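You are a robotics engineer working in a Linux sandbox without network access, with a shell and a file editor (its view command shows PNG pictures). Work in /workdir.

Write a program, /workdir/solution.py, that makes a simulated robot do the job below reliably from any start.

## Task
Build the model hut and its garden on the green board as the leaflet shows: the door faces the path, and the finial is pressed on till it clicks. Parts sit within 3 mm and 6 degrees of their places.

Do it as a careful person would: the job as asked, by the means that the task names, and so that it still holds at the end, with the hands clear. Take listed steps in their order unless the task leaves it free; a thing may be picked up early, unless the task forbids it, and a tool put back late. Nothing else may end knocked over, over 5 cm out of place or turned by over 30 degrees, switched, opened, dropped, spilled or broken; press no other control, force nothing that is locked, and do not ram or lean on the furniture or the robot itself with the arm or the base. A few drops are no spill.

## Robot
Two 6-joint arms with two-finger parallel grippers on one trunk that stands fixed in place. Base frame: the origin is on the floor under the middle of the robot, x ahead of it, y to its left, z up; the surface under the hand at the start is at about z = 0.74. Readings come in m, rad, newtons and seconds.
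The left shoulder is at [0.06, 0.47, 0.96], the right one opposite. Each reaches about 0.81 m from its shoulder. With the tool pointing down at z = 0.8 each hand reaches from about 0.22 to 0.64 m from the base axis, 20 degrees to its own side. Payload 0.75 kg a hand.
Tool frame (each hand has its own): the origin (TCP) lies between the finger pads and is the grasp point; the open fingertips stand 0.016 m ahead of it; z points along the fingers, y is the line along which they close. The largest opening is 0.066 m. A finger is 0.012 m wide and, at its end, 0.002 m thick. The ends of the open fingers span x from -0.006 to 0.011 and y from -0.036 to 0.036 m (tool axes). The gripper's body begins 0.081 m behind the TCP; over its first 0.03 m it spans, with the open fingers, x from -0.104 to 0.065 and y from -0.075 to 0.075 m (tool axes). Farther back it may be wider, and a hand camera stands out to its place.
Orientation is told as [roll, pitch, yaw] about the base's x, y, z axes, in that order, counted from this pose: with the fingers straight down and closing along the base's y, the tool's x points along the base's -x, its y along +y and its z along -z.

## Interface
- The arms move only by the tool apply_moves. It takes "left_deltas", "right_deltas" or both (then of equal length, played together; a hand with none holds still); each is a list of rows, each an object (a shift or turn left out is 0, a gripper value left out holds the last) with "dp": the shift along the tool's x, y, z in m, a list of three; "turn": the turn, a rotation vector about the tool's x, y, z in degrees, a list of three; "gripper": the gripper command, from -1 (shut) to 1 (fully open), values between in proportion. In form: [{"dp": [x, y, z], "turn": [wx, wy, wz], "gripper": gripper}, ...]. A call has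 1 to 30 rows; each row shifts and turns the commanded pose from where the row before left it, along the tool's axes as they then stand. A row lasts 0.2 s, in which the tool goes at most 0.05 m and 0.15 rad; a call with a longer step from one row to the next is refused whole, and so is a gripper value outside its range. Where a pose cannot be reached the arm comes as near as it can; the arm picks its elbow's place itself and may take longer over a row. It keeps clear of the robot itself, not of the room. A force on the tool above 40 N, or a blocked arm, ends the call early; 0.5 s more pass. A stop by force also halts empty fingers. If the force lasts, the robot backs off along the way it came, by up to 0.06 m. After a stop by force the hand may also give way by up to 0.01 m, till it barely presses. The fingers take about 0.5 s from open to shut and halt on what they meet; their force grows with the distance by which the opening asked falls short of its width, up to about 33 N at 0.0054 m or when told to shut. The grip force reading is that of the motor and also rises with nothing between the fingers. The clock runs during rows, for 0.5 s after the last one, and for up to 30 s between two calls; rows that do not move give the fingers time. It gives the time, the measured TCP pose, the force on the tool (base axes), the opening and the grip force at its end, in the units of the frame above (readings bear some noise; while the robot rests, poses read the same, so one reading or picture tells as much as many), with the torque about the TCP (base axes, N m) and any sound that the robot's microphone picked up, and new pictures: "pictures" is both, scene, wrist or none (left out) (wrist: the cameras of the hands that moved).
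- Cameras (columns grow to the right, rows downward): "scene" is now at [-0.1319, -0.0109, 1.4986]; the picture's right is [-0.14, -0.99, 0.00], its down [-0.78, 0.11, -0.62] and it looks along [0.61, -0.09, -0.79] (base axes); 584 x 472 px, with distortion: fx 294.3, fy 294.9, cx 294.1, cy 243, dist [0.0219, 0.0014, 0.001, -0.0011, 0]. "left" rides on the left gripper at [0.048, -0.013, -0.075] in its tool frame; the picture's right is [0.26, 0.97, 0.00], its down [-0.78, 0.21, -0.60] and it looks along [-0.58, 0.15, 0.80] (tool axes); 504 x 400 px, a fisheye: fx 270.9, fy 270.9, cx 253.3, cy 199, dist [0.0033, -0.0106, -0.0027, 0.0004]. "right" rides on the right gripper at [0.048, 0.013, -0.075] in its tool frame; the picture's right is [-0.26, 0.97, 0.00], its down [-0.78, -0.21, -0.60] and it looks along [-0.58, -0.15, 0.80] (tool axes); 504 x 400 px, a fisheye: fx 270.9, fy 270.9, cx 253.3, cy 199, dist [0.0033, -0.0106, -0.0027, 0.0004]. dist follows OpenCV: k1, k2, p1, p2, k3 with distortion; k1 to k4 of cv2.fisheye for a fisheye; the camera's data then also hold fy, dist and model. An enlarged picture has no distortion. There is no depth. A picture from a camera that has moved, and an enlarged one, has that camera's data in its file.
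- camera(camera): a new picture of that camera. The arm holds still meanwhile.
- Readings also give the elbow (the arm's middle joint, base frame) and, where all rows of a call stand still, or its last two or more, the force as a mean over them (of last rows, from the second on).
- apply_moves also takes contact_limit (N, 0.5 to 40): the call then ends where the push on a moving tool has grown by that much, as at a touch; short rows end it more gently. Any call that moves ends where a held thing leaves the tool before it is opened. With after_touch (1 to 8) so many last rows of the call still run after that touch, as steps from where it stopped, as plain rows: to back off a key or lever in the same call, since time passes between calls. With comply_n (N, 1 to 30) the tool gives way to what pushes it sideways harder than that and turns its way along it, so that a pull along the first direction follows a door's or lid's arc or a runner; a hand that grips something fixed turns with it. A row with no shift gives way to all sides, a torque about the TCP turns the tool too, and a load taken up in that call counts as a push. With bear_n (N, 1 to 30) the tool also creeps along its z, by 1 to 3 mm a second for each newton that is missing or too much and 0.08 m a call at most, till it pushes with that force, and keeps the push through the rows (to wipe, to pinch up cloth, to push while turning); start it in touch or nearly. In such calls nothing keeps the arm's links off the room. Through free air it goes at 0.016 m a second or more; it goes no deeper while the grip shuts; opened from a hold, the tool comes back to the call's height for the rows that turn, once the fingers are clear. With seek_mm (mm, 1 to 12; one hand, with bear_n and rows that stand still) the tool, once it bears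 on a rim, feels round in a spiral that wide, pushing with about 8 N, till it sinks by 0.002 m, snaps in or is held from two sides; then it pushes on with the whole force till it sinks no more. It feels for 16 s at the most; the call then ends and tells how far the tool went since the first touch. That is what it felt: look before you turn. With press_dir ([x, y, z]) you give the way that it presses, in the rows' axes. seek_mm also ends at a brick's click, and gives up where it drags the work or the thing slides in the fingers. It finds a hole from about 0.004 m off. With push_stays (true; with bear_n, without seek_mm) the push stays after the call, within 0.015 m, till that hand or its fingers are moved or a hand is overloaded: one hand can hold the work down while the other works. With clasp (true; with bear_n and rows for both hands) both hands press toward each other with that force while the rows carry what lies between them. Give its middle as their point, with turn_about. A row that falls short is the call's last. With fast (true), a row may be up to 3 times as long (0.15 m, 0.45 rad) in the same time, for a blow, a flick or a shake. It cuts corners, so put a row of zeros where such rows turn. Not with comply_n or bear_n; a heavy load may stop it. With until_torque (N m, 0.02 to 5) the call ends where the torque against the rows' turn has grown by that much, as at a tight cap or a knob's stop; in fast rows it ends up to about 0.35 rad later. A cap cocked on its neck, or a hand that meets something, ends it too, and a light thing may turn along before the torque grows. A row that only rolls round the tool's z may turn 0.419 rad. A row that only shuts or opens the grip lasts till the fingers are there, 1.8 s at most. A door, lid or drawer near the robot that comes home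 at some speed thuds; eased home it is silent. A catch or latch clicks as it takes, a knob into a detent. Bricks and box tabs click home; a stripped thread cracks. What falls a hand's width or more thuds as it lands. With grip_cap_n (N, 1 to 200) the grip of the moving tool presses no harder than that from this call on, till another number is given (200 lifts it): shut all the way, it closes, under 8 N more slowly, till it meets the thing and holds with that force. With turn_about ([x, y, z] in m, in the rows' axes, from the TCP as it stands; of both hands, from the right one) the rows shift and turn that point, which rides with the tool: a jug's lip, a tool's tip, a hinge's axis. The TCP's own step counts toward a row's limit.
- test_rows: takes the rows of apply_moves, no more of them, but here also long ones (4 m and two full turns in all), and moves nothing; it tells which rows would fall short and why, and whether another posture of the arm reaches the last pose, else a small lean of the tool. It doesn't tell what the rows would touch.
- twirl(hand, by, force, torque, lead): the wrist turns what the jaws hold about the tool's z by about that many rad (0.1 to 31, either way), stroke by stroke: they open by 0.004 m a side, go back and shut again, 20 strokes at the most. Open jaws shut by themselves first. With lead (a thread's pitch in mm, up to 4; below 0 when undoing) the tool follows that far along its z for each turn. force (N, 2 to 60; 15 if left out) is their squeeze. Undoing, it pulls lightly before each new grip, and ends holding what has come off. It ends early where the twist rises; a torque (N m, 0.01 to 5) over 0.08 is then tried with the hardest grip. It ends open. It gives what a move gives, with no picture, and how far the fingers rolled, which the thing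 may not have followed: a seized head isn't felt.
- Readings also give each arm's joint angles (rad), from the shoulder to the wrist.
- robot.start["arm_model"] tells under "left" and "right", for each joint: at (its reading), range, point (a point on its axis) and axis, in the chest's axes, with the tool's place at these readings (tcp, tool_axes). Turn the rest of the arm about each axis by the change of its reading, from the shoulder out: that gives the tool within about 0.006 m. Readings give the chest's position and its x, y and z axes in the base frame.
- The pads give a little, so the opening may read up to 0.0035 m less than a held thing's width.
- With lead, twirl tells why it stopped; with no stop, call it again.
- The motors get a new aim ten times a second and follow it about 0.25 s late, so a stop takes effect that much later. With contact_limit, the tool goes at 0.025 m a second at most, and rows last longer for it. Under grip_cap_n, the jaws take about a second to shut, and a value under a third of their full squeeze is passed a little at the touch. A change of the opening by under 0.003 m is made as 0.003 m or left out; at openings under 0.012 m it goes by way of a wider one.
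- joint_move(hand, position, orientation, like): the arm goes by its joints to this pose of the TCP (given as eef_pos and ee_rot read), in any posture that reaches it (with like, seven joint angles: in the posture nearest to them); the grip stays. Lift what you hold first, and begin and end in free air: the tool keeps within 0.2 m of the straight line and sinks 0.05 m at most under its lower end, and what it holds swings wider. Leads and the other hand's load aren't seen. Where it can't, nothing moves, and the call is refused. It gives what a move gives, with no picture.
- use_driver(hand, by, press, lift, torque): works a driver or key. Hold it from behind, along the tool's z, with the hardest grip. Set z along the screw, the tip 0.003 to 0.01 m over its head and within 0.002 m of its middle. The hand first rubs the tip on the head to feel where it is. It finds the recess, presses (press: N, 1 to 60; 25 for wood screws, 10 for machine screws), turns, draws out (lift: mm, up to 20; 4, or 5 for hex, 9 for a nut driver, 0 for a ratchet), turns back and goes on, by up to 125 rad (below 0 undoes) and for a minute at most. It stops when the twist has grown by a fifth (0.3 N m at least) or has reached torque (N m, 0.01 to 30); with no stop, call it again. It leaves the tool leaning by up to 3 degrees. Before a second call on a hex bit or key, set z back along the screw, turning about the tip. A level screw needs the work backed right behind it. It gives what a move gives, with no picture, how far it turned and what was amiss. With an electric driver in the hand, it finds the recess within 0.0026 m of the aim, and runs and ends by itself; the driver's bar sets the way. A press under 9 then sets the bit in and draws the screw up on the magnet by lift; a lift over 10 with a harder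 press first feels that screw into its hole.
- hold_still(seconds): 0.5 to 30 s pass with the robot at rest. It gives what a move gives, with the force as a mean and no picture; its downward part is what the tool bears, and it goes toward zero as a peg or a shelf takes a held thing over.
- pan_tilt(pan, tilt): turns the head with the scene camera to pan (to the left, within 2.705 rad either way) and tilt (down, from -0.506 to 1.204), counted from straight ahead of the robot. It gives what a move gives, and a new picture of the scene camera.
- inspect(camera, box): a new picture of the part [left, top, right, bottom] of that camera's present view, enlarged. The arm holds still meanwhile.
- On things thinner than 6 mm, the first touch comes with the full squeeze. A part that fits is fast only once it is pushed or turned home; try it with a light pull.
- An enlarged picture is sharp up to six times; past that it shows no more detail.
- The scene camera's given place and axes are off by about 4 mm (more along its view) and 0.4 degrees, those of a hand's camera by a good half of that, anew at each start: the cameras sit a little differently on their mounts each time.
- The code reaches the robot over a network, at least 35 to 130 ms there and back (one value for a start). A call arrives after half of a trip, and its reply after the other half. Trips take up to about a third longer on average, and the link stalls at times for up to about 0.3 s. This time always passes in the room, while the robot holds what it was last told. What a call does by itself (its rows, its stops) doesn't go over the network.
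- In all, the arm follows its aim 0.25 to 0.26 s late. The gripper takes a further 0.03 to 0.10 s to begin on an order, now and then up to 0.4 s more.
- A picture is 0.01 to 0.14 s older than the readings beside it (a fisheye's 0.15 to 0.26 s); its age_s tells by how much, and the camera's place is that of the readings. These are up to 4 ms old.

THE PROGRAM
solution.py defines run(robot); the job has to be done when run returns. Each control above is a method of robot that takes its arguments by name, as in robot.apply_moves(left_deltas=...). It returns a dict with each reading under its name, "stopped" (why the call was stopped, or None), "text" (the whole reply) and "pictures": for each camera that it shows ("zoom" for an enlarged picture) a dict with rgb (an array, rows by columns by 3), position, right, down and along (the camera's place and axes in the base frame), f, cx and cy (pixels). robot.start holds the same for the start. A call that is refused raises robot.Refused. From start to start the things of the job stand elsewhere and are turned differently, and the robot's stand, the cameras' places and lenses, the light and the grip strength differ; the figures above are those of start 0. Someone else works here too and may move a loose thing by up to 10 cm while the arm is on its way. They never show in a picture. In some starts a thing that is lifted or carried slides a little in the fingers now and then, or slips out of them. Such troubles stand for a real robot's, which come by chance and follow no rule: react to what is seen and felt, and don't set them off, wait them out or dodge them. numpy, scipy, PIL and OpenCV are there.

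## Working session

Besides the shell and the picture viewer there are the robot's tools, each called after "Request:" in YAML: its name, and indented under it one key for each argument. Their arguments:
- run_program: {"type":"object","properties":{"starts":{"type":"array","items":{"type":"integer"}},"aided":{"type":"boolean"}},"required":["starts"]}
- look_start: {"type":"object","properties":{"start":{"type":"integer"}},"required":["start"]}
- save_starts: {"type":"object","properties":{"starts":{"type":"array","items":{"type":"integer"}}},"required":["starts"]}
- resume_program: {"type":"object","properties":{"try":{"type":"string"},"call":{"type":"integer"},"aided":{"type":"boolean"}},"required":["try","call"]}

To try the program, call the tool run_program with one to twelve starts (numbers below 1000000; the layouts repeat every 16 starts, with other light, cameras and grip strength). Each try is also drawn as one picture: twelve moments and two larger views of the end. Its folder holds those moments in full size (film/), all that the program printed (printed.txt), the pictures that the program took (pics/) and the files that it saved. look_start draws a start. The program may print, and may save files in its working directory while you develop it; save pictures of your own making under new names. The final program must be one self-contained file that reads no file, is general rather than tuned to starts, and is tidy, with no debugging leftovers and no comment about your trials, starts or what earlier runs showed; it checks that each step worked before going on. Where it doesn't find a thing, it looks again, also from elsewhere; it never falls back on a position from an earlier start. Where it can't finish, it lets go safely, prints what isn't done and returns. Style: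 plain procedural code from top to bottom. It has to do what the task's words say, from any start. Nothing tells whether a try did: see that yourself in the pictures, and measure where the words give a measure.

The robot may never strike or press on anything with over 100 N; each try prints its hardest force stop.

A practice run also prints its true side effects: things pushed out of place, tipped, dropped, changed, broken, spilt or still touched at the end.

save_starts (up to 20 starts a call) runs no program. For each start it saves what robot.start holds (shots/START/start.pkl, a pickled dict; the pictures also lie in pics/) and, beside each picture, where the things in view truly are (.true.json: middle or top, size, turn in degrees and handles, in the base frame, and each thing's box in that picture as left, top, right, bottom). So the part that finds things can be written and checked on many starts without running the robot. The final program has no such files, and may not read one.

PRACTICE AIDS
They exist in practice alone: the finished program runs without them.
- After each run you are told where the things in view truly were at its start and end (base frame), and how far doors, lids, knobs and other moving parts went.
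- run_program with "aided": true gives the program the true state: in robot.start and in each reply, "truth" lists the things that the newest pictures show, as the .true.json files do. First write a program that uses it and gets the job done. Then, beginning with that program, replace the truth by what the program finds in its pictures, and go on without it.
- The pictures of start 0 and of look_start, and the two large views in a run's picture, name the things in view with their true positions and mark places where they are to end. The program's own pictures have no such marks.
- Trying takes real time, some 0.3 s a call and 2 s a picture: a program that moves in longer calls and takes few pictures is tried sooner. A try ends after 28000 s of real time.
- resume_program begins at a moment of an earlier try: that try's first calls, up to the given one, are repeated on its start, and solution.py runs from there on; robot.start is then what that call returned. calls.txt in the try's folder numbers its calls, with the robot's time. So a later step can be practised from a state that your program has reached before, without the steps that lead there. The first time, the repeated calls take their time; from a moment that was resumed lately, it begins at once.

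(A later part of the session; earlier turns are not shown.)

```bash
cd /workdir; cat src/e_find.py src/f_move.py
```

```text
# ---------------------------------------------------------------- finding things

RESTING = doubt((0.2, 0.2, 0.1), (0.05, 0.05, 0.1))
WORK_MIDDLE = np.array([0.45, 0.0, TABLE_Z])
HEAD_TILT = 0.9


def add_thing(world, name, form, parent=None, T=None, spread=RESTING):
    thing = track(world, body(name, form, T, parent), spread)
    thing.update(found=False, share=0.0, count=0)
    world['things'].append(thing)
    return thing


def make_world(robot):
    world = {'robot': robot, 'cover': np.zeros((0, 0)), 'tracked': [], 'things': [], 'sounds': '', 'drawn': False}
    world['arms'] = [make_arm(world, side, robot.start) for side in SIDES]
    world['head'] = track(world, body('scene'), doubt((3, 3, 6), 0.4))
    world['board'] = add_thing(world, 'board', shape(board_solids(), block(260, 200, LAWN)))
    world['leaflet'] = add_thing(world, 'leaflet', shape(leaflet_solids()))
    world['trays'] = [add_thing(world, 'rack', tray_shape(rack_solids())), add_thing(world, 'tray', tray_shape(stand_solids()))]
    world['parts'] = [add_thing(world, name, SHAPES[name], tray, pose(np.array([x, y, TRAY_FLOOR]) * MM), doubt((0.6, 0.6, 0.1), 0.3))
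                      for tray, packed in zip(world['trays'], (RACK, TRAY)) for name, x, y in packed]
    for part in world['parts']:
        part['sunk'] = 0.0 if part['name'] in ROUND and part['name'] != 'trunk' else 0.013
        part['packed'] = make_step(part['name'], part['parent'], part['T'], part['sunk'])
    return world


def family(world, thing):
    return [other for other in world['things'] if rides_on(other, thing)]


def set_found(world, thing, found):
    for other in family(world, thing):
        other['found'] = found


def turns_of(thing):
    """The ways in which a thing may stand upright on the table."""
    period = SYMMETRY.get(thing['name'], 2 * np.pi)
    count = max(1, int(np.ceil(period * min(thing['reach'], 0.1) / 0.013)))
    return [pose((0, 0, TABLE_Z), rot_z(period * k / count)) for k in range(count)]


def floor_at(world, places):
    """How far above the table the surface lies at these places: a tray's floor or the lawn."""
    rise = np.zeros(len(places))
    for thing, height in zip(world['trays'] + [world['board']], (TRAY_FLOOR, TRAY_FLOOR, LAWN)):
        if thing['found']:
            rise[np.all(np.abs(carry(inverse(placed(thing)), places)[:, :2]) < thing['skin'][:, :2].max(0), -1)] = height * MM
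    return rise


def scan(world, view, thing, stances, centre, radius):
    """Slides a thing over a disc of the table in each stance; gives its likeliest poses, the best first."""
    pixel = length(centre - placed(view['camera'])[:3, 3]) / view['focal'][0]
    step = max(1.8 * pixel, min(thing['reach'], 0.15) / 14)
    grid = np.mgrid[-radius:radius:step, -radius:radius:step, 0:1].reshape(3, -1).T
    grid = grid[length(grid) < radius] + centre * (1, 1, 0)
    grid[:, 2] = floor_at(world, grid)
    grid = grid[np.all(np.abs(pixels(view, grid + TABLE_Z * UP) / view['size'] - 0.5) < 0.5, -1)]
    seen_at = on_level(view, view['centre'], TABLE_Z) * (1, 1, 0)
    clear = {**view, 'hidden': 0 * view['hidden']}
    guesses = []
    for stance in stances:
        thing['parent'], thing['T'] = None, shifted(stance, seen_at)
        edges = expected_edges(clear, family(world, thing), spacing=4.0)
        order = np.random.default_rng(1).permutation(np.flatnonzero(edges['coloured']))
        points, places = edge_places(edges) - seen_at, grid
        for count, finer in ((24, 3), (120, 1)):
            pick = order[:count]
            if len(pick) < 6 or len(places) == 0:
                break
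            spots = pixels(view, places[:, None] + points[pick])
            width = max(1.5, step / pixel * finer / 3)
            score = agreement(view, spots, edges['across'][pick], edges['change'][pick], width).mean(1)
            best = np.argsort(-score)[:40]
            if finer == 1:
                guesses += [(score[k], shifted(stance, places[k])) for k in best]
            places = (places[best, None] + np.mgrid[-1:2, -1:2, 0:1].reshape(3, -1).T * step / finer).reshape(-1, 3)
    poses, others = [], without(known(world), *family(world, thing))
    for _, T in sorted(guesses, key=lambda guess: -guess[0])[:400]:
        new = all(length((T - other)[:3, 3]) > 3 * step or length(vector_of(T[:3, :3].T @ other[:3, :3])) > 0.6 for other in poses)
        if new and len(poses) < 4 and all(gap_between(thing, other, inverse(placed(other)) @ T, 0) > -8 * MM for other in others):
            poses.append(T)
    return poses


def find(world, camera, thing, stances, centre, radius, least=0.55):
    """Seeks a thing around a spot with a camera. Each likely pose is checked in an enlarged picture; the best is kept."""
    set_found(world, thing, False)
    attach(world, thing, None)
    start = remember(world)
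    best = least, start
    for T in scan(world, take(world, camera, centre, radius + min(thing['reach'], 0.05)), thing, stances, centre, radius):
        recall(world, start)
        put(world, thing, None, T, adjoint(pose(turn=T[:3, :3].T)) @ doubt((4, 4, 0.2), (0.05, 0.05, 3)))
        view = take(world, camera, middle_of(thing), thing['reach'] + 0.02)
        if fit(world, [view], known(world) + family(world, thing), [thing], best[0]):
            best = thing['share'], remember(world)
            if best[0] > 0.8:
                break
    recall(world, best[1])
    set_found(world, thing, best[1] is not start)
    return thing['found']


def aim_head(world, pan, tilt):
    picture = world['robot'].pan_tilt(pan=pan, tilt=tilt)['pictures']['scene']
    head = world['head']
    put(world, head, None, given_pose(picture), doubt((3, 3, 6), 0.4))
    head.update(given=given_pose(picture), whole=make_view(picture, head))


def survey(world):
    """Finds the board, the trays with their parts and the leaflet; the head turns aside for what it doesn't see ahead."""
    needed = [world['board']] + world['trays']
    for pan in (0.0, 0.45, -0.45):
        missing = [thing for thing in needed if not thing['found']]
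        if missing:
            aim_head(world, pan, HEAD_TILT)
        for thing in missing:
            find(world, world['head'], thing, turns_of(thing), WORK_MIDDLE + (0, 0.5 * pan, 0), 0.6 - 0.4 * abs(pan))
    aim_head(world, 0.0, HEAD_TILT)
    facing = [pose((0, 0, TABLE_Z), rot_z(a * DEG)) for a in range(-120, -59, 4)]
    find(world, world['head'], world['leaflet'], facing, WORK_MIDDLE + (0.25, 0, 0), 0.35, 0.2)
    return all(thing['found'] for thing in needed)


# ---------------------------------------------------------------- moving an arm

def true_joints(arm, T=None):
    """The readings at which the hand will truly be at a pose, the present one if none is given."""
    return arm['q'] if T is None else joints_for(arm, T @ inverse(arm['hand']['T'])) - arm['offsets']


def hand_at(arm, q):
    return tool_at(arm, q + arm['offsets'])


def take_in(world, arm, reply):
    side = arm['name']
    note(world, arm, read_pose(reply, side))
    arm['opening'] = reply[side + '_gripper_width'] / MM
    arm['force'] = np.array(reply.get(side + '_mean force', reply[side + '_force']))
    arm['lead'] = lead_of(arm, arm['force'], reply[side + '_moment'])
    world['sounds'] += str(reply.get('heard') or '')


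def play(world, arm, rows, **options):
    """Runs rows and lets the arm come to rest; tells whether the rows ran to their end."""
    for first in range(0, len(rows), 26):
        rest = [{}] * (4 if first + 26 >= len(rows) else 0)
        reply = world['robot'].apply_moves(**{arm['name'] + '_deltas': rows[first:first + 26] + rest}, **options)
        take_in(world, arm, reply)
        if reply['stopped']:
            return False
    return True


def rows_through(arm, aims, pace):
    """Rows that take the aim through these joint angles, at most pace mm a row; None is a pause."""
    rows, q = [], arm['q'] + arm['lead']
    T = tool_at(arm, q)
    for aim in aims:
        if aim is None:
            rows.append({})
            continue
        aim = np.maximum(aim, (-9, -9, ELBOW_STRETCHED, -9, -9, -9))
        way = [tool_at(arm, between) for between in np.linspace(q, aim, 7)]
        steps = np.array([step_of(inverse(a) @ b) for a, b in zip(way, way[1:])])
        count = int(np.ceil(6 * max(length(steps[:, :3]).max() / (pace * MM), length(steps[:, 3:]).max() / (0.0033 * pace), 1e-6)))
        for between in np.linspace(q, aim, count + 1)[1:]:
            following = tool_at(arm, between)
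            step = step_of(inverse(T) @ following)
            rows.append({'dp': step[:3].tolist(), 'turn': np.degrees(step[3:]).tolist()})
            T = following
        q = aim
    return rows


def follow(world, arm, path, pace=40.0):
    """Takes the joints through a path of readings, aiming ahead by what sag and friction hold back."""
    aims, q = [], arm['q']
    slack = arm['lead'] - friction_of(arm, q)[0]
    for goal in path:
        if goal is not None:
            sag, friction = friction_of(arm, goal)
            slack, q = np.clip(np.clip(slack, -friction, friction) + 2 * (goal - q), -friction, friction), goal
        aims.append(None if goal is None else goal + sag + slack)
    return play(world, arm, rows_through(arm, aims, pace))


def straight(arm, start, goal, step=0.008):
    """Readings along the straight way between two poses of the hand."""
    way = step_of(inverse(start) @ goal)
    count = 1 + int(max(length(way[:3]) / step, length(way[3:]) / 0.1))
    return [true_joints(arm, start @ step_pose(way * k / count)) for k in range(1, count + 1)]


def error_of(arm, goal, point):
    """The shift of a point of the hand and the turn that would bring the hand to the goal, in the room's axes."""
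    T = placed(arm['hand'])
    return np.concatenate([carry(goal, point) - carry(T, point), vector_of(goal[:3, :3] @ T[:3, :3].T)])


GRID = np.mgrid[-4:5, -4:5, -4:5].reshape(3, -1).T


def creep(world, arm, shift, point, push=0.0):
    """Shifts a point of the hand by a little. The step is the one that is likeliest to do it, given how far each joint
    is from overcoming its friction. A push that is pent up counts toward the shift, so repeated steps press no harder;
    push is the force with which the point is to bear on what is under it."""
    effect = jacobian(arm, arm['q'] + arm['offsets'], carry(placed(arm['hand']), point))
    rates = np.linalg.inv(effect)[:, :3]
    sag, friction = friction_of(arm, arm['q'])
    slack, best = arm['lead'] - sag + GIVE * effect[2] * push, shift - UP * push * 2 * MM
    edge = np.clip(slack, -friction, friction)
    slack = edge + np.sign(slack) * np.maximum(np.abs(slack) - 1.15 * friction - 0.0005, 0)
    for size in (12.0, 4.0, 1.3, 0.4, 0.12):
        steps = best + GRID * size * MM
        cost = 0.1 * (length(steps - shift) / (MM + 3 * MM * push)) ** 2
        for scale in (1.0,) if push else (0.8, 1.0, 1.2):
            pull = steps @ rates.T + slack + (scale - 1) * edge
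            moved = (pull - np.clip(pull, -scale * friction, scale * friction)) @ effect[:3].T
            cost += (((moved - shift) / (np.array([0.2, 0.2, 0.7]) * MM)) ** 2).sum(1)
        best = steps[cost.argmin()]
    count = 1 + int(length(best) / (10 * MM))
    return play(world, arm, [{'dp': (tool_at(arm, arm['q'] + arm['lead'])[:3, :3].T @ best / count).tolist()}] * count)


def set_grip(world, arm, opening, **options):
    return play(world, arm, [{'gripper': float(np.clip(opening / (FULL_OPENING / 2) - 1, -1, 1))}], **options)


# ---------------------------------------------------------------- free ways

def obstacles(world, arm, *left_out):
    """The shapes that the arm has to keep clear of, each with the inverse of its pose."""
    things = [thing for thing in without(known(world), *left_out) if not rides_on(thing, arm)]
    found = [(thing, inverse(placed(thing))) for thing in things]
    for other in without(world['arms'], arm):
        found += [(piece, inverse(placed(other['hand']) @ at)) for piece, at in hand_pieces(other, other['opening'])]
    return found


def clearance(pieces, poses, fixed, enough=0.03):
    """The least gap that pieces riding on a hand leave to the table, the robot and the obstacles, over poses of the hand."""
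    middles = np.array([carry(inverse(back), form['middle']) for form, back in fixed]).reshape(-1, 3)
    reaches = np.array([form['reach'] for form, _ in fixed])
    for T in poses:
        for piece, at in pieces:
            here = T @ at
            points = carry(here, piece['skin'])
            enough = min(enough, points[:, 2].min() - TABLE_Z, (points[:, ::2] - PLINTH).max(1).min())
            for k in np.flatnonzero(length(middles - carry(here, piece['middle'])) < reaches + piece['reach'] + enough):
                enough = gap_between(piece, fixed[k][0], fixed[k][1] @ here, enough)
            if enough < -0.002:
                return enough
    return enough


def carried(arm):
    return hand_pieces(arm, arm['opening']) + ([] if arm['holds'] is None else [(arm['holds'], arm['holds']['T'])])


def travel(world, arm, goal, pace=40.0):
    """Goes to a pose by the lowest way that keeps clear of all that is known."""
    start, end = arm['q'], true_joints(arm, goal)
    pieces, fixed = carried(arm), obstacles(world, arm)
    best = None
    for rise in (0.0, 0.02, 0.04, 0.07, 0.1, 0.14, 0.19, 0.25):
        path = [start, end]
        if rise > 0:
            top = max(hand_at(arm, q)[2, 3] for q in path) + rise - 0.02
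            path = [start, raised(arm, start, top), raised(arm, end, top), end]
        way = np.concatenate([np.linspace(a, b, 2 + int(length((b - a) * (0.6, 0.6, 0.4, 0.2, 0.2, 0.1)) / 0.012))
                              for a, b in zip(path, path[1:])])
        poses = [hand_at(arm, q) for q in way]
        gaps = np.array([clearance(pieces + [forearm_piece(arm, T)], [T], fixed) for T in poses])
        due = [gaps[k] - 0.002 + 0.3 * length(np.array(poses)[:, :3, 3] - poses[k][:3, 3]) for k in (0, -1)]
        spare = (gaps - np.minimum(np.min(due, 0), 0.018)).min()
        if best is None or spare > best[0]:
            best = spare, path
        if spare >= 0:
            break
    path = best[1]
    return follow(world, arm, path[1:] if len(path) == 2 else [path[1], None, path[2], None, path[3]], pace)


def raised(arm, q, height):
    """Readings with the hand straight above where it is at q, or swung up from the shoulder if that is out of reach."""
    T = hand_at(arm, q)
    rise = max(height - T[2, 3], 0.0)
    for share in (1.0, 0.75, 0.5, 0.25, 0.0):
        above = shifted(T, UP * rise * share)
        if leeway(arm, above) > -0.03:
            break
    return true_joints(arm, above) - (0, rise * (1 - share) / length(T[:2, 3] - arm['shoulder'][:2]), 0, 0, 0, 0)


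def other_arm(world, arm):
    return without(world['arms'], arm)[0]


def park(world, arm):
    goal = pose((0.3, np.sign(arm['shoulder'][1]) * 0.55, 1.08), FINGERS_DOWN)
    if length(error_of(arm, goal, np.zeros(3))[:3]) > 0.04:
        travel(world, arm, goal)


def pointing(heading_of_tilt, tilt, roll):
    """A hand's turn: fingers leaning by tilt towards a heading, rolled about their own axis."""
    return rot_z(heading_of_tilt) @ rot_y(-tilt) @ FINGERS_DOWN @ rot_z(roll)


def peer(world, arm, target, roll, swing, height):
    """Takes a hand to where its camera looks at a spot on the table; tells whether it found such a place."""
    park(world, other_arm(world, arm))
    away = np.arctan2(*(target - arm['shoulder'])[1::-1])
    for rise, back, tilt in product((height, height + 0.06, height + 0.13), (0, 0.04, 0.08, 0.12), (10, 20, 30, 40)):
        turn = pointing(away + swing * DEG, tilt * DEG, roll * DEG)
        aside = turn @ (0.55 * rise, 0, -0.8 * rise) - back * rot_z(away)[:, 0]
        goal = pose((target + aside) * (1, 1, 0) + UP * (TABLE_Z + rise), turn)
        if leeway(arm, goal) > 0.03 and clearance(carried(arm), [goal], obstacles(world, arm)) > 0.025:
            return travel(world, arm, goal)
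    return False
```

```bash
cd /workdir; cat src/g_plan.py src/i_recover.py src/z_run.py
```

```text
# ---------------------------------------------------------------- choosing a grip

# For each kind of part: the heading of the line along which the fingers close, the width there,
# the height at which the fingers cross the part's axis, and the lowest height that they reach.
GRIPS = {'post': [(90, 20, 66, 53)], 'plain wall': [(90, 6, 63, 55.5)],
         'door wall': [(90, 6, 63, 55.5), (270, 6, 63, 55.5)], 'window wall': [(90, 6, 63, 55.5), (270, 6, 63, 55.5)],
         'fence': [(90, 6, 31, 20), (0, 52, 31, 20)], 'barrel': [(0, 26, 32, 20)], 'finial': [(0, 24, 8.5, 3)],
         'large roof': [(0, 28, 36, 29.8)], 'medium roof': [(0, 28, 28, 22)], 'small roof': [(0, 14, 34, 28)],
         'trunk': [(0, 16, 45, 33)], 'wide crown': [(0, 56, 12, 4)], 'small crown': [(0, 40, 10, 3)]}
HOVER = 0.035
EASY, HARDEST = 2.5, 20.0  # costs of a plan


def grips_of(name):
    """The poses of a hand that holds such a part, in the part's frame, with the width held and a cost."""
    for across, width, cross, low in GRIPS[name]:
        for tilt in np.radians(np.arange(-60, 61, 6)):
            beyond = min((cross + 2 * abs(np.sin(tilt)) - low - 5 * abs(np.sin(tilt))) / np.cos(tilt), 16.0)
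            turn = pointing((across - 90) * DEG, tilt, 0)
            middle = UP * (low + 5 * abs(np.sin(tilt)) + beyond * np.cos(tilt))
            yield pose((middle + turn[:, 2] * (beyond - FINGERTIP)) * MM, turn), width, ((tilt - 0.15) / 0.7) ** 2


def alike(name, T):
    """All poses in which a part looks the same as at T."""
    period = SYMMETRY.get(name, 2 * np.pi) or np.pi / 12
    return [T @ pose(turn=rot_z(a)) for a in np.arange(0, 2 * np.pi - 0.01, period)]


def opening_for(width):
    return min(width + 16, FULL_OPENING)


def reach_cost(arm, T, rise):
    room = min(leeway(arm, T), leeway(arm, shifted(T, UP * rise)) + 0.02)
    return np.inf if room < -0.012 else (0.05 / max(room, 0.005)) ** 2 + 0.15 * joints_for(arm, T)[3] ** 2


def room_cost(world, arm, part, at, T, opening, fixed):
    """What it costs that the hand at T comes near other things, or hides the part at its pose from the scene camera."""
    palm, *fingers = hand_pieces(arm, opening)
    poses = [shifted(T, UP * rise) for rise in (0, 0.015, 0.035)]
    gap = min(0.35 * clearance([palm, forearm_piece(arm, T)], poses, fixed + [(part, inverse(at))], 0.035) - 0.0005,
              clearance(fingers, poses, fixed, 0.012))
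    if gap < 0.0003:
        return np.inf
    eye = placed(world['head'])[:3, 3]
    points = carry(at, part['skin'][::1 + len(part['skin']) // 40])
    far = cast([body('piece', piece, T @ offset) for piece, offset in [palm] + fingers], eye, unit(points - eye))[0]
    return (0.003 / gap) ** 2 + 0.8 * np.mean(far < length(points - eye))


def best_end(world, arm, part, options, grip, opening, fixed, bound=np.inf):
    """The cheapest of a part's poses [(cost of reach, pose), ...] for a hand that holds it so."""
    best = bound, None
    for cost, at in options:
        if cost < best[0]:
            cost += room_cost(world, arm, part, at, at @ grip, opening, fixed)
            best = (cost, at) if cost < best[0] else best
    return best if best[1] is not None else (np.inf, None)


def ranked(arm, name, T, grip, rise):
    return sorted([(reach_cost(arm, at @ grip, rise), at) for at in alike(name, T)], key=lambda option: option[0])


def plan(world, part, start, goal, depth, bound=HARDEST):
    """The best way to take a part from one pose to another: (cost, arm, the hand's pose in the part's frame, width)."""
    drafts = []
    fixed = [(thing, inverse(placed(thing))) for thing in without(known(world), part)]
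    for arm in world['arms']:
        for grip, width, cost in grips_of(part['name']):
            goals = ranked(arm, part['name'], goal, grip, depth + 0.02)
            if goals[0][0] < np.inf:
                starts = ranked(arm, part['name'], start, grip, HOVER)
                drafts.append((cost + starts[0][0] + goals[0][0], cost, arm, grip, width, starts, goals))
    best = bound, None, None, None
    for least, cost, arm, grip, width, starts, goals in sorted(drafts, key=lambda draft: draft[0]):
        if least < best[0]:
            cost += best_end(world, arm, part, goals, grip, opening_for(width), fixed, best[0] - cost - starts[0][0])[0]
            if cost < np.inf:
                first, at = best_end(world, arm, part, starts, grip, opening_for(width), fixed, best[0] - cost)
                best = best if at is None else (cost + first, arm, inverse(start) @ at @ grip, width)
    return best


def firm_lawn(board):
    """A map of the lawn, a pixel for each mm, that is set where there is no hole or edge nearby."""
    lawn = np.ones((201, 261), np.uint8)
    for hole in [solid for solid in board['solids'] if solid['stuff'] == 'hole']:
        cv2.fillConvexPoly(lawn, cv2.convexHull(np.int32(skin_of([hole])[:, :2] / MM + (130.5, 100.5))), 0)
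    return cv2.erode(lawn, np.ones((11, 11)), borderValue=0)


def free_spots(world, part):
    """The poses in which a part can stand free, on the lawn or on the table between the trays.
    Those that both arms reach best come first."""
    board, lawn = world['board'], firm_lawn(world['board'])
    foot = part['skin'][part['skin'][:, 2] < part['skin'][:, 2].min() + 0.5 * MM] * (1, 1, 0)
    spread = foot @ np.array([rot_z(a)[:, 0] for a in np.arange(12) * np.pi / 6]).T
    front = min(carry(placed(tray), tray['skin'])[:, 0].min() for tray in world['trays'])
    period = SYMMETRY.get(part['name'], 2 * np.pi)
    spots = []
    for x, y in np.mgrid[front:0.6:0.012, -0.15:0.15:0.012].reshape(2, -1).T:
        for turn in np.arange(0, period - 0.01, np.pi / 6) if period else [0.0]:
            T = pose((x, y, TABLE_Z), rot_z(turn))
            sole = carry(inverse(placed(board)) @ T, foot)[:, :2]
            firm = sample(lawn, sole / MM + (130, 100)) > 0
            if np.all(spread[firm].max(0, initial=0) > np.minimum(0.9 * spread.max(0), 0.013)):
                spots.append((board, shifted(T, UP * LAWN * MM)))
            elif x > front + part['reach'] and floor_at(world, T[None, :3, 3])[0] == 0:
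                spots.append((None, T))
    for base, T in sorted(spots, key=lambda spot: max(length(spot[1][:3, 3] - arm['shoulder']) for arm in world['arms'])):
        others = [(thing, inverse(placed(thing))) for thing in without(known(world), part, base)]
        if clearance([(part, np.eye(4))], [shifted(T, UP * 0.016)], others, 0.015) > 0.012:
            yield T


def plan_via(world, part, goal, depth, bound):
    """A spot where a part is left to be taken anew, by the other hand as a rule, and the plan to bring it there."""
    best, tried = (bound, None, None), []
    for T in free_spots(world, part):
        if all(length((T - other)[:2, 3]) > 0.035 or abs(wrapped(heading(T) - heading(other))) > 0.4 for other in tried):
            tried.append(T)
            second = plan(world, part, T, goal, depth, best[0] - 0.3)
            first = plan(world, part, placed(part), T, 0.0, best[0] - second[0]) if second[1] else second
            if first[1] is not None:
                best = first[0] + second[0], T, first
            if len(tried) >= (12 if best[1] is not None else 30):
                break
    return best[1:]


def make_step(name, base, T, depth):
    """A kind of part, what it is set on, its pose there and how deep it goes in.
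    Its home is where it belongs on the board or tray, wherever the parts under it have got to."""
    return {'name': name, 'base': base, 'T': T, 'home': T, 'depth': depth, 'part': None, 'guides': [], 'failures': 0,
            'view': max(0.75 * SHAPES[name]['reach'] + 0.015, 0.035)}


def stand_at(world, part, T):
    return make_step(part['name'], world['board'], inverse(placed(world['board'])) @ T, 0.0)


def make_steps(world):
    """The leaflet's steps in their order."""
    x, y = HUT
    steps = [('post', 'board', (a, b, 10), 0, 10) for a, b in POST_HOLES]
    steps += [('door wall', 'board', (x, y - 38, LAWN), 0, 70), ('window wall', 'board', (x + 38, y, LAWN), 90, 70),
              ('window wall', 'board', (x - 38, y, LAWN), -90, 70), ('plain wall', 'board', (x, y + 38, LAWN), 180, 70),
              ('large roof', 'board', (x, y, 82), 0, 8), ('medium roof', 'large roof', (0, 0, 28), 0, 14),
              ('small roof', 'medium roof', (0, 0, 20), 0, 14), ('finial', 'small roof', (0, 0, 24.3), 0, 13.5),
              ('trunk', 'board', (*TREE_HOLE, 10), 0, 10), ('wide crown', 'trunk', (0, 0, 55), 0, 40),
              ('small crown', 'trunk', (0, 0, 79), 0, 16)]
    steps += [('fence', 'board', (a, b, 10), 0, 10) for a, b in FENCE_SLOTS] + [('barrel', 'board', (*BARREL_HOLE, 10), 0, 10)]
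    named = {thing['name']: thing for thing in world['things']}
    steps = [make_step(name, named[base], pose(np.array(place) * MM, rot_z(turn * DEG)), depth * MM)
             for name, base, place, turn, depth in steps]
    for step in steps[4:9]:
        step['guides'] = [post for post in steps[:4] if length((post['T'] - step['T'])[:2, 3]) < 60 * MM]
    for step, below in product(steps, steps):
        if step['base']['name'] == below['name']:
            step['home'] = below['home'] @ step['T']
    return steps


def seat_of(step):
    return placed(step['base']) @ step['T']


def home_of(step):
    return placed(root_of(step['base'])) @ step['home']


# ---------------------------------------------------------------- when something isn't where it should be

def confirm(world, camera, thing):
    """Tells whether a camera sees a thing about where it is believed to be."""
    set_found(world, thing, False)
    start = remember(world)
    shaken(world, thing, 2.5, 1.5)
    view = take(world, camera, middle_of(thing), thing['reach'] + 0.02)
    set_found(world, thing, fit(world, [view], known(world) + family(world, thing), [thing], 0.6))
    if not thing['found']:
        recall(world, start)
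    return thing['found']


def seek(world, thing):
    """Finds a thing again: around where it was, with the scene camera and from three sides with a hand's, then all over."""
    centre, stances = middle_of(thing) * (1, 1, 0) + UP * (TABLE_Z + 0.02), turns_of(thing)
    arm = min(world['arms'], key=lambda arm: length(centre - arm['shoulder']))
    for roll in (None, 0, 120, -120):
        if roll is None or peer(world, arm, centre, roll, 0, 0.17):
            camera = world['head'] if roll is None else arm['camera']
            if confirm(world, camera, thing) or find(world, camera, thing, stances, centre, 0.12):
                return True
    park(world, arm)
    spots = [np.array([x, y, centre[2]]) for x in (0.25, 0.45, 0.65) for y in np.arange(-0.6, 0.61, 0.2)]
    return any(find(world, world['head'], thing, stances, spot, 0.15) for spot in sorted(spots, key=lambda spot: length(spot - centre)))


def rests_on(upper, lower):
    way = (upper['home'] - lower['home'])[:3, 3]
    return length(way[:2]) < 60 * MM and way[2] > 12 * MM


def review(world):
    """Checks the board and all that is built on it. A part that is not in its seat any more counts as still to do."""
    for arm in world['arms']:
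        park(world, arm)
    board, built = world['board'], [step for step in world['steps'] if step['part'] is not None]
    for step in built:
        seat(world, step, step['part'])
    if not seek(world, board):
        return
    fit(world, [take(world, world['head'], carry(placed(board), (x, 0, 0.07)), 0.12) for x in (-0.05, 0.07)], known(world))
    exposed = [step for k, step in enumerate(built)
               if not any(rests_on(later, step) for later in built[k + 1:])]
    for step in [step for step in exposed if not seated(step, step['part']) or step['part']['share'] < 0.45]:
        part = step['part']
        arm = min(world['arms'], key=lambda arm: length(middle_of(part) - arm['shoulder']))
        if not any(peer(world, arm, middle_of(part), roll, 0, 0.17) and look_at(world, arm, part, board) and seated(step, part)
                   for roll in (0, 120, -120)):
            step['part'] = None
            park(world, arm)
            seek(world, part)


def withdraw(world, arm):
    """Takes a hand away after a failure. A part that has slipped out of it is taken to lie below."""
    part = arm['holds']
    if part is not None and not holding(arm):
        T = pose(placed(part)[:3, 3] * (1, 1, 0) + UP * TABLE_Z, rot_z(heading(placed(part))))
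        put(world, part, None, shifted(T, UP * floor_at(world, T[None, :3, 3])[0]), RESTING)
        part['found'], part['sunk'], arm['holds'] = False, 0.0, None
    if arm['holds'] is None:
        set_grip(world, arm, opening_for(arm['width']))
    follow(world, arm, [raised(arm, arm['q'], placed(arm['hand'])[2, 3] + height) for height in (0.01, 0.02, 0.04, 0.07)], 15.0)
    park(world, arm)


def set_aside(world, arm):
    """Stands the held part where it was packed or on a free spot, so that the hand is empty."""
    part = arm['holds']
    stands = [part['packed']] + [stand_at(world, part, T) for T in islice(free_spots(world, part), 0, 400, 10)]
    for step in islice((step for step in stands if spin_for(world, arm, step) is not None), 3):
        if place(world, arm, step):
            return
        withdraw(world, arm)
        if arm['holds'] is None:
            return


# ---------------------------------------------------------------- the job

def next_step(world):
    return next((step for step in world['steps'] if step['part'] is None), None)


def next_part(world, name):
    """A part of this kind that isn't built in yet; one that is already out of its tray comes first."""
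    used = [step['part'] for step in world['steps']]
    parts = [part for part in without(world['parts'], *used) if part['name'] == name]
    for part in sorted(parts, key=lambda part: (not part['found'], any(part['parent'] is tray for tray in world['trays']))):
        if part['found'] or seek(world, part):
            return part
    return None


def bring(world, step):
    """Moves a part of the step's kind to its seat or, if no hand can do that well, to a spot where it is taken anew."""
    part = next_part(world, step['name'])
    if part is None:
        return False
    target = step
    cost, arm, grip, width = plan(world, part, placed(part), seat_of(step), step['depth'])
    if cost > EASY:
        spot, first = plan_via(world, part, seat_of(step), step['depth'], cost - 0.5)
        if spot is not None:
            target, (cost, arm, grip, width) = stand_at(world, part, spot), first
    if arm is None:
        return False
    done = grasp(world, arm, part, grip, width) and lift(world, arm) and place(world, arm, target)
    for again in (True, False):
        if not done:
            withdraw(world, arm)
            review(world)
            done = again and holding(arm) and next_step(world) is step and place(world, arm, target)
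        if done or arm['holds'] is None:
            break
    if done:
        target['part'] = part
        return True
    if arm['holds'] is not None:
        set_aside(world, arm)
        park(world, arm)
    if arm['holds'] is None:
        seek(world, part)
    return False


def build(world):
    """Does the leaflet's steps in their order, as far as they can be done."""
    board, judged = world['board'], np.eye(4)
    while board['found'] and all(arm['holds'] is None for arm in world['arms']):
        if next_step(world) is None:
            push_back(world)
            review(world)
        step = next_step(world)
        if step is None or step['failures'] >= 6:
            return
        if length(carry(judged, board['skin']) - carry(placed(board), board['skin'])).max() > 0.025:
            draw_near(world)
            judged = placed(board)
            continue
        step['failures'] += 0.5 if bring(world, step) else 1
        if step['name'] == 'finial' and step['part'] is not None:
            for _ in range(4):
                if 'snap' not in world['sounds']:
                    press(world, step)
                    centre_roofs(world, step)


def run(robot):
    world = make_world(robot)
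    world['steps'] = make_steps(world)
    for arm in world['arms']:
        park(world, arm)
    if survey(world):
        for arm in world['arms'][::-1]:
            calibrate(world, arm)
        build(world)
    for arm in world['arms']:
        park(world, arm)
    missing = [step['name'] for step in world['steps'] if step['part'] is None]
    if 'snap' not in world['sounds']:
        missing.append('click of the finial')
    print('Not done: ' + ', '.join(missing) if missing else 'The hut and its garden are built.')
```

```bash
cd /workdir; cat src/h_handle.py
```

```text
# ---------------------------------------------------------------- looking from close by

def shaken(world, thing, shift, turn):
    """Allows for a thing having slid on what it stands on (mm, degrees)."""
    loosen(world, thing, adjoint(pose(turn=placed(thing)[:3, :3].T)) @ doubt((shift, shift, 0.0), (0.0, 0.0, turn)))


def slid(world, arm, shift, turn):
    """Allows for the held part having slid between the pads (mm, degrees)."""
    part = arm['holds']
    loosen(world, part, adjoint(inverse(part['T'])) @ doubt(shift * np.array([1, 0.1, 1]), turn * np.array([0.15, 1, 0.15])))


def seat(world, step, part):
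    """Believes a part to be in its seat, give or take the play that it has there."""
    loose = 1.3 if part['name'] == 'large roof' else 0.5
    put(world, part, step['base'], step['T'], doubt((loose, loose, 0.8), 0.3 if 'roof' in part['name'] else 1.0))


def jostled(world, step):
    """Allows for what a touch at this step's seat does to the board and to the parts nearby."""
    shaken(world, root_of(step['base']), 1.0, 0.3)
    for other in world['steps']:
        if other['part'] is not None and length((home_of(other) - home_of(step))[:2, 3]) < 60 * MM:
            seat(world, other, other['part'])


def look(world, arm, part, base, point, radius):
    """Looks at a spot with the hand's camera and the scene camera; tells whether the part and the base are there.
    While they match the pictures poorly, they are sought again as if they had moved farther."""
    views = [take(world, arm['camera']), take(world, arm['camera'], point, radius), take(world, world['head'], point, 0.14)]
    needed = without([part, base], None)
    start = remember(world)
    best = 0.0, start
    for more in (0.0, 3.0, 8.0):
        recall(world, start)
        if part is arm['holds']:
            slid(world, arm, more, 2 * more)
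        else:
            loosen(world, part, doubt(more * np.array([1, 1, 0.5]), more * np.array([0.5, 0.5, 1])))
        if base is not None:
            shaken(world, root_of(base), more, more / 3)
        if fit(world, views, known(world), needed):
            score = min(thing['share'] for thing in needed) - 0.018 * more
            best = (score, remember(world)) if score > best[0] else best
        if best[0] > 0.75:
            break
    recall(world, best[1])
    return best[1] is not start


def look_at(world, arm, part, base=None):
    return look(world, arm, part, base, middle_of(part), part['reach'] + 0.015)


# ---------------------------------------------------------------- fine moves

def glide(world, arm, goal, point, above, pace=4.0):
    """Creeps up or down till a point of the hand is a height above where the goal has it, keeping over the goal."""
    for _ in range(4 + int(abs(error_of(arm, goal, point)[2] + above) / (pace * MM))):
        shift = error_of(arm, goal, point)[:3] + UP * above
        if abs(shift[2]) < (0.7 + 0.1 * above / MM) * MM:
            break
        shift[2] = np.clip(shift[2], -pace * MM, pace * MM)
        if not creep(world, arm, shift, point):
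            return False
    return True


def trim(world, arm, goal, point):
    """Creeps sideways till a point of the hand is over where the goal has it."""
    for _ in range(4):
        shift = error_of(arm, goal, point)[:3] * (1, 1, 0)
        if length(shift) < 0.8 * MM or not creep(world, arm, shift, point):
            break


def lined_up(arm, goal):
    error = error_of(arm, goal, np.zeros(3))
    return length(error[3:]) < 1.5 * DEG and length(error[:2]) < 4 * MM


def line_up(world, arm, goal, above):
    """Brings the hand over the goal. It comes from higher up and a little rolled, so that all joints are under way."""
    over = shifted(goal, UP * above)
    if not lined_up(arm, goal):
        height = max(placed(arm['hand'])[2, 3] - over[2, 3], 4 * MM)
        if not follow(world, arm, straight(arm, placed(arm['hand']), shifted(over, UP * height)), 15.0):
            return False
    before = shifted(over, UP * 5 * MM) @ pose(turn=rot_z(1.5 * DEG))
    return follow(world, arm, straight(arm, placed(arm['hand']), before) + [None, true_joints(arm, over)], 10.0)


def rise(world, arm, height):
    T = placed(arm['hand'])
    return follow(world, arm, straight(arm, T, shifted(T, UP * height)), 15.0)


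# ---------------------------------------------------------------- taking a part

def holding(arm):
    return arm['holds'] is not None and abs(arm['opening'] - arm['width'] + 1) < 3


def grasp(world, arm, part, grip, width):
    """Closes the hand on a part, if that is found about where it was believed to be."""
    arm['width'], centre, planned = width, np.zeros(3), placed(part) @ grip
    park(world, other_arm(world, arm))
    if not (set_grip(world, arm, opening_for(width)) and travel(world, arm, shifted(planned, UP * (HOVER + 0.01)))):
        return False
    shaken(world, root_of(part), 1.0, 0.3)
    if not (look_at(world, arm, part) and length((placed(part) @ grip - planned)[:3, 3]) < 12 * MM
            and line_up(world, arm, placed(part) @ grip, 0.014) and look_at(world, arm, part)):
        return False
    goal = placed(part) @ grip
    if not glide(world, arm, goal, centre, 0.0, 5.0):
        return False
    for _ in range(3):
        error = error_of(arm, goal, centre)[:3]
        if abs(error @ goal[:3, 1]) > 0.6 * MM or length(error) > 1.8 * MM:
            creep(world, arm, error, centre)
    set_grip(world, arm, 0.0)
    if abs(arm['opening'] - width + 1) > 3:
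        return False
    shaken(world, root_of(part), 2.0, 0.7)
    off = step_of(inverse(placed(arm['hand'])) @ placed(part) @ grip) * (1, 0, 1, 0, 1, 0)
    put(world, part, arm['hand'], step_pose(off) @ inverse(grip), adjoint(grip) @ doubt((1.2, 0.3, 1.2), (0.4, 1.5, 0.6)))
    arm['holds'] = part
    return True


def lift(world, arm):
    """Draws the held part straight up out of whatever it stands in."""
    part = arm['holds']
    return (glide(world, arm, placed(arm['hand']), part['T'][:3, 3], part['sunk'] + 0.007, 5.0) and rise(world, arm, 0.017)
            and holding(arm) and look_at(world, arm, part))


# ---------------------------------------------------------------- setting a part in its place

def mouth_of(step):
    """The part's pose where it begins to enter. Posts that guide it count as they really stand."""
    T = shifted(seat_of(step), UP * step['depth'])
    if not step['guides']:
        return T
    due = np.array([T[:3, 3] + 0.79 * (seat_of(guide) - T)[:3, 3] * (1, 1, 0) for guide in step['guides']])
    off = np.array([carry(placed(guide['part']) @ inverse(seat_of(guide)), point) for guide, point in zip(step['guides'], due)]) - due
    arms = due - due.mean(0)
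    turn = np.cross(arms, off)[:, 2].sum() / (arms ** 2).sum()
    return pose(T[:3, 3] + off.mean(0), rot_z(turn) @ T[:3, :3])


def has_slid(world, arm):
    """Looks whether the held part has moved in the fingers. If it hasn't, the belief stays as it was."""
    part, belief = arm['holds'], remember(world)
    before = part['T']
    slid(world, arm, 1.5, 2.0)
    look_at(world, arm, part)
    change = step_of(inverse(before) @ part['T'])
    if length(change[:3]) > 2.5 * MM or length(change[3:5]) > 5 * DEG:
        return True
    recall(world, belief)
    return False


PUSHES = (0.0, 1.0, 2.5, 2.5, 2.5, 4.0)


def sink(world, arm, mouth, home, foot, depth):
    """Comes down softly on the mouth and goes on towards home, pressing a little harder while the part doesn't move.
    A part that has caught on the rim turns in the fingers instead, which is looked for early on a long way.
    It ends just short of the bottom, for a push on that would drag the work sideways. Gives the way that is left."""
    for _ in range(10):
        shift = error_of(arm, mouth, foot)[:3]
        if shift[2] > -1.5 * MM:
            break
        shift[2] = -3 * MM if shift[2] < -7 * MM else -2 * MM if shift[2] < -5 * MM or length(shift[:2]) < 0.8 * MM else -MM
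        creep(world, arm, shift, foot)
    short, stuck = min(0.2 * depth, 1.4 * MM + 0.03 * depth), 0
    checks = [way for way in (2.5 * MM, 9 * MM, 22 * MM) if way < depth - 12 * MM]
    while True:
        shift = error_of(arm, mouth, foot)[:3]
        left, inside = depth - shift[2], shift[2] > 3.5 * MM
        if left < short + 0.8 * MM or stuck >= (1 if left < short + 2 * MM else len(PUSHES)):
            return left
        if checks and shift[2] > checks[0] and checks.pop(0) and has_slid(world, arm):
            return left
        down = 1.5 * MM if stuck else min(left - short, (6 if inside else 3) * MM)
        aside = (0.7 * error_of(arm, home, foot)[:3] if inside else shift) + rot_z(2.1 * stuck)[:, 0] * 0.7 * MM * (stuck > 2)
        moved = creep(world, arm, aside * (1, 1, 0) - UP * down, foot, PUSHES[stuck])
        stuck = 0 if moved and error_of(arm, mouth, foot)[2] - shift[2] > 0.7 * MM else stuck + 1


def miss_of(step, part):
    """How far a part's foot is beside its home and above it, and by how much the part is turned or leans."""
    T = inverse(home_of(step)) @ placed(part)
    period = SYMMETRY.get(part['name'], 2 * np.pi)
    return length(T[:2, 3]), T[2, 3], max(lean(T), abs(wrapped(heading(T), period)) if period else 0.0)


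def seated(step, part):
    beside, above, turn = miss_of(step, part)
    return beside < (2.6 if step['depth'] else 15) * MM and abs(above) < 3 * MM and turn < 5 * DEG


DITHER = [np.zeros(3)] * 2 + [rot_z(2.4 * k)[:, 0] * 0.35 * np.sqrt(k + 2) * MM for k in range(5)]


def guides_stand(step):
    """Tells whether the last look showed the posts beside a seat, as far as they were in sight."""
    return all(guide['part']['share'] > 0.3 or guide['part']['count'] < 30 for guide in step['guides'])


def aim(world, arm, step, spin, aside):
    """Holds the part over its mouth and looks at both; tells whether they are seen."""
    part = arm['holds']
    for _ in range(3):
        line_up(world, arm, shifted(mouth_of(step), aside) @ spin @ inverse(part['T']), 0.011)
        shaken(world, root_of(step['base']), 0.4, 0.1)
        slid(world, arm, 0.4, 0.5)
        if not (holding(arm) and look(world, arm, part, step['base'], mouth_of(step)[:3, 3], step['view'])):
            return False
        if lined_up(arm, mouth_of(step) @ spin @ inverse(part['T'])):
            break
    return guides_stand(step)


def insert(world, arm, step, spin):
    """Brings the held part into its seat. If it sticks on the way, it is lifted and tried again a little aside."""
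    part, enough = arm['holds'], 3 * MM + min(0.25 * step['depth'], 8 * MM)
    for aside in DITHER:
        if not aim(world, arm, step, spin, aside):
            return False
        hold, foot = spin @ inverse(part['T']), part['T'][:3, 3]
        mouth = shifted(mouth_of(step), aside) @ hold
        left = sink(world, arm, mouth, home_of(step) @ hold, foot, step['depth'])
        jostled(world, step)
        if left < enough and holding(arm):
            slid(world, arm, 1.5, 1.0)
            look_at(world, arm, part)
            if miss_of(step, part)[1] < enough + MM:
                if step['depth']:
                    trim(world, arm, home_of(step) @ spin @ inverse(part['T']), part['T'][:3, 3])
                return holding(arm)
        glide(world, arm, mouth, foot, 0.011, 6.0)
        jostled(world, step)
        slid(world, arm, 2.0, 3.0)
    return False


def release(world, arm, step):
    """Opens the fingers, takes the hand up and looks whether the part and the posts beside it sit as they should."""
    part, arm['holds'] = arm['holds'], None
    set_grip(world, arm, opening_for(arm['width']))
    rise(world, arm, HOVER)
    jostled(world, step)
    if step['depth']:
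        seat(world, step, part)
    else:
        put(world, part, step['base'], step['T'], doubt((2, 2, 0.3), (0.3, 0.3, 2)))
    part['sunk'] = step['depth']
    return (look_at(world, arm, part, root_of(step['base'])) and seated(step, part) and guides_stand(step)
            and all(miss_of(guide, guide['part'])[2] < 2.5 * DEG for guide in step['guides']))


def spin_for(world, arm, step):
    """Of the ways in which the held part may be turned in its seat, the one that suits the hand best, if any does."""
    part = arm['holds']
    grip = inverse(part['T'])
    options = ranked(arm, part['name'], seat_of(step), grip, step['depth'] + 0.02)
    at = best_end(world, arm, part, options, grip, opening_for(arm['width']), obstacles(world, arm))[1]
    return None if at is None else inverse(seat_of(step)) @ at


def place(world, arm, step):
    """Takes the held part to its place; tells whether it sits there."""
    part, spin = arm['holds'], spin_for(world, arm, step)
    if spin is None or not travel(world, arm, shifted(mouth_of(step), UP * 0.028) @ spin @ inverse(part['T'])):
        return False
    shaken(world, root_of(step['base']), 1.5, 0.5)
    slid(world, arm, 1.5, 2.0)
    return (holding(arm) and look(world, arm, part, step['base'], mouth_of(step)[:3, 3], step['view'] + 0.02)
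            and insert(world, arm, step, spin) and release(world, arm, step))


# ---------------------------------------------------------------- the finial

TIP = UP * FINGERTIP * MM


def plan_press(world, finial):
    """An arm and its hand's pose in the finial's frame, with a fingertip on either shoulder of the cone.
    An arm yields towards its own shoulder when it pushes, so the fingers close along that line and can't slide off."""
    choices = []
    for arm, tilt, at in product(world['arms'], np.radians(np.arange(-28, 29, 4)), alike('finial', placed(finial))):
        between = np.array([0, -4.8 * np.sin(tilt), 28.0 - 7.5 * np.cos(tilt)]) * MM
        T = at @ pose(between, rot_x(tilt) @ FINGERS_DOWN) @ pose(-TIP)
        askew = unit((T[:3, 3] - arm['shoulder'])[:2]) @ T[:2, 0]
        away = length(error_of(arm, T, TIP) * (1, 1, 1, 0.1, 0.1, 0.1))
        choices.append((reach_cost(arm, T, 0.02) + (tilt / 0.3) ** 2 + 6 * askew ** 2 + away, arm, inverse(placed(finial)) @ T))
    return min(choices, key=lambda choice: choice[0])[1:]


def press(world, step):
    """Presses on the finial, harder and harder, till it clicks."""
    finial = step['part']
    arm, grip = plan_press(world, finial)
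    park(world, other_arm(world, arm))
    travel(world, arm, shifted(placed(finial) @ grip, UP * 0.035))
    set_grip(world, arm, 12.0)
    line_up(world, arm, placed(finial) @ grip, 0.018)
    shaken(world, world['board'], 1.0, 0.3)
    if not look(world, arm, finial, world['board'], middle_of(finial), 0.035):
        return
    goal = placed(finial) @ grip
    glide(world, arm, goal, TIP, 0.0015, 3.0)
    trim(world, arm, goal, TIP)
    outward = unit((goal[:3, 3] - arm['shoulder']) * (1, 1, 0))
    for push in (2, 6, 10, 14, 18, 22, 26, 30):
        shift = error_of(arm, goal, TIP)[:3] * (1, 1, 0) + outward * 0.08 * push * MM - UP * MM
        if not creep(world, arm, shift, TIP, push) or 'snap' in world['sounds']:
            break
    creep(world, arm, error_of(arm, goal, TIP)[:3] * (1, 1, 0), TIP, push / 3)
    glide(world, arm, goal, TIP, 0.012, 6.0)
    rise(world, arm, 0.02)
    set_grip(world, arm, 40.0)
    jostled(world, step)
    look(world, arm, finial, world['board'], middle_of(finial) - UP * 0.03, 0.08)


def centre_roofs(world, step):
    """The roofs have play on the walls, and the press may have shifted them; they are moved back by the finial."""
    finial = step['part']
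    for _ in range(2):
        if max(miss_of(other, other['part'])[0] for other in world['steps'] if other['part'] is not None
               and rides_on(finial, other['part'])) < 2 * MM:
            return
        _, arm, grip, width = plan(world, finial, placed(finial), placed(finial), 0.0)
        if arm is None:
            return
        if grasp(world, arm, finial, grip, width):
            look_at(world, arm, finial, world['board'])
            foot = finial['T'][:3, 3]
            trim(world, arm, shifted(placed(arm['hand']), 1.3 * (home_of(step) - placed(finial))[:3, 3]), foot)
            release(world, arm, step)
        else:
            set_grip(world, arm, opening_for(width))
            rise(world, arm, HOVER)
```

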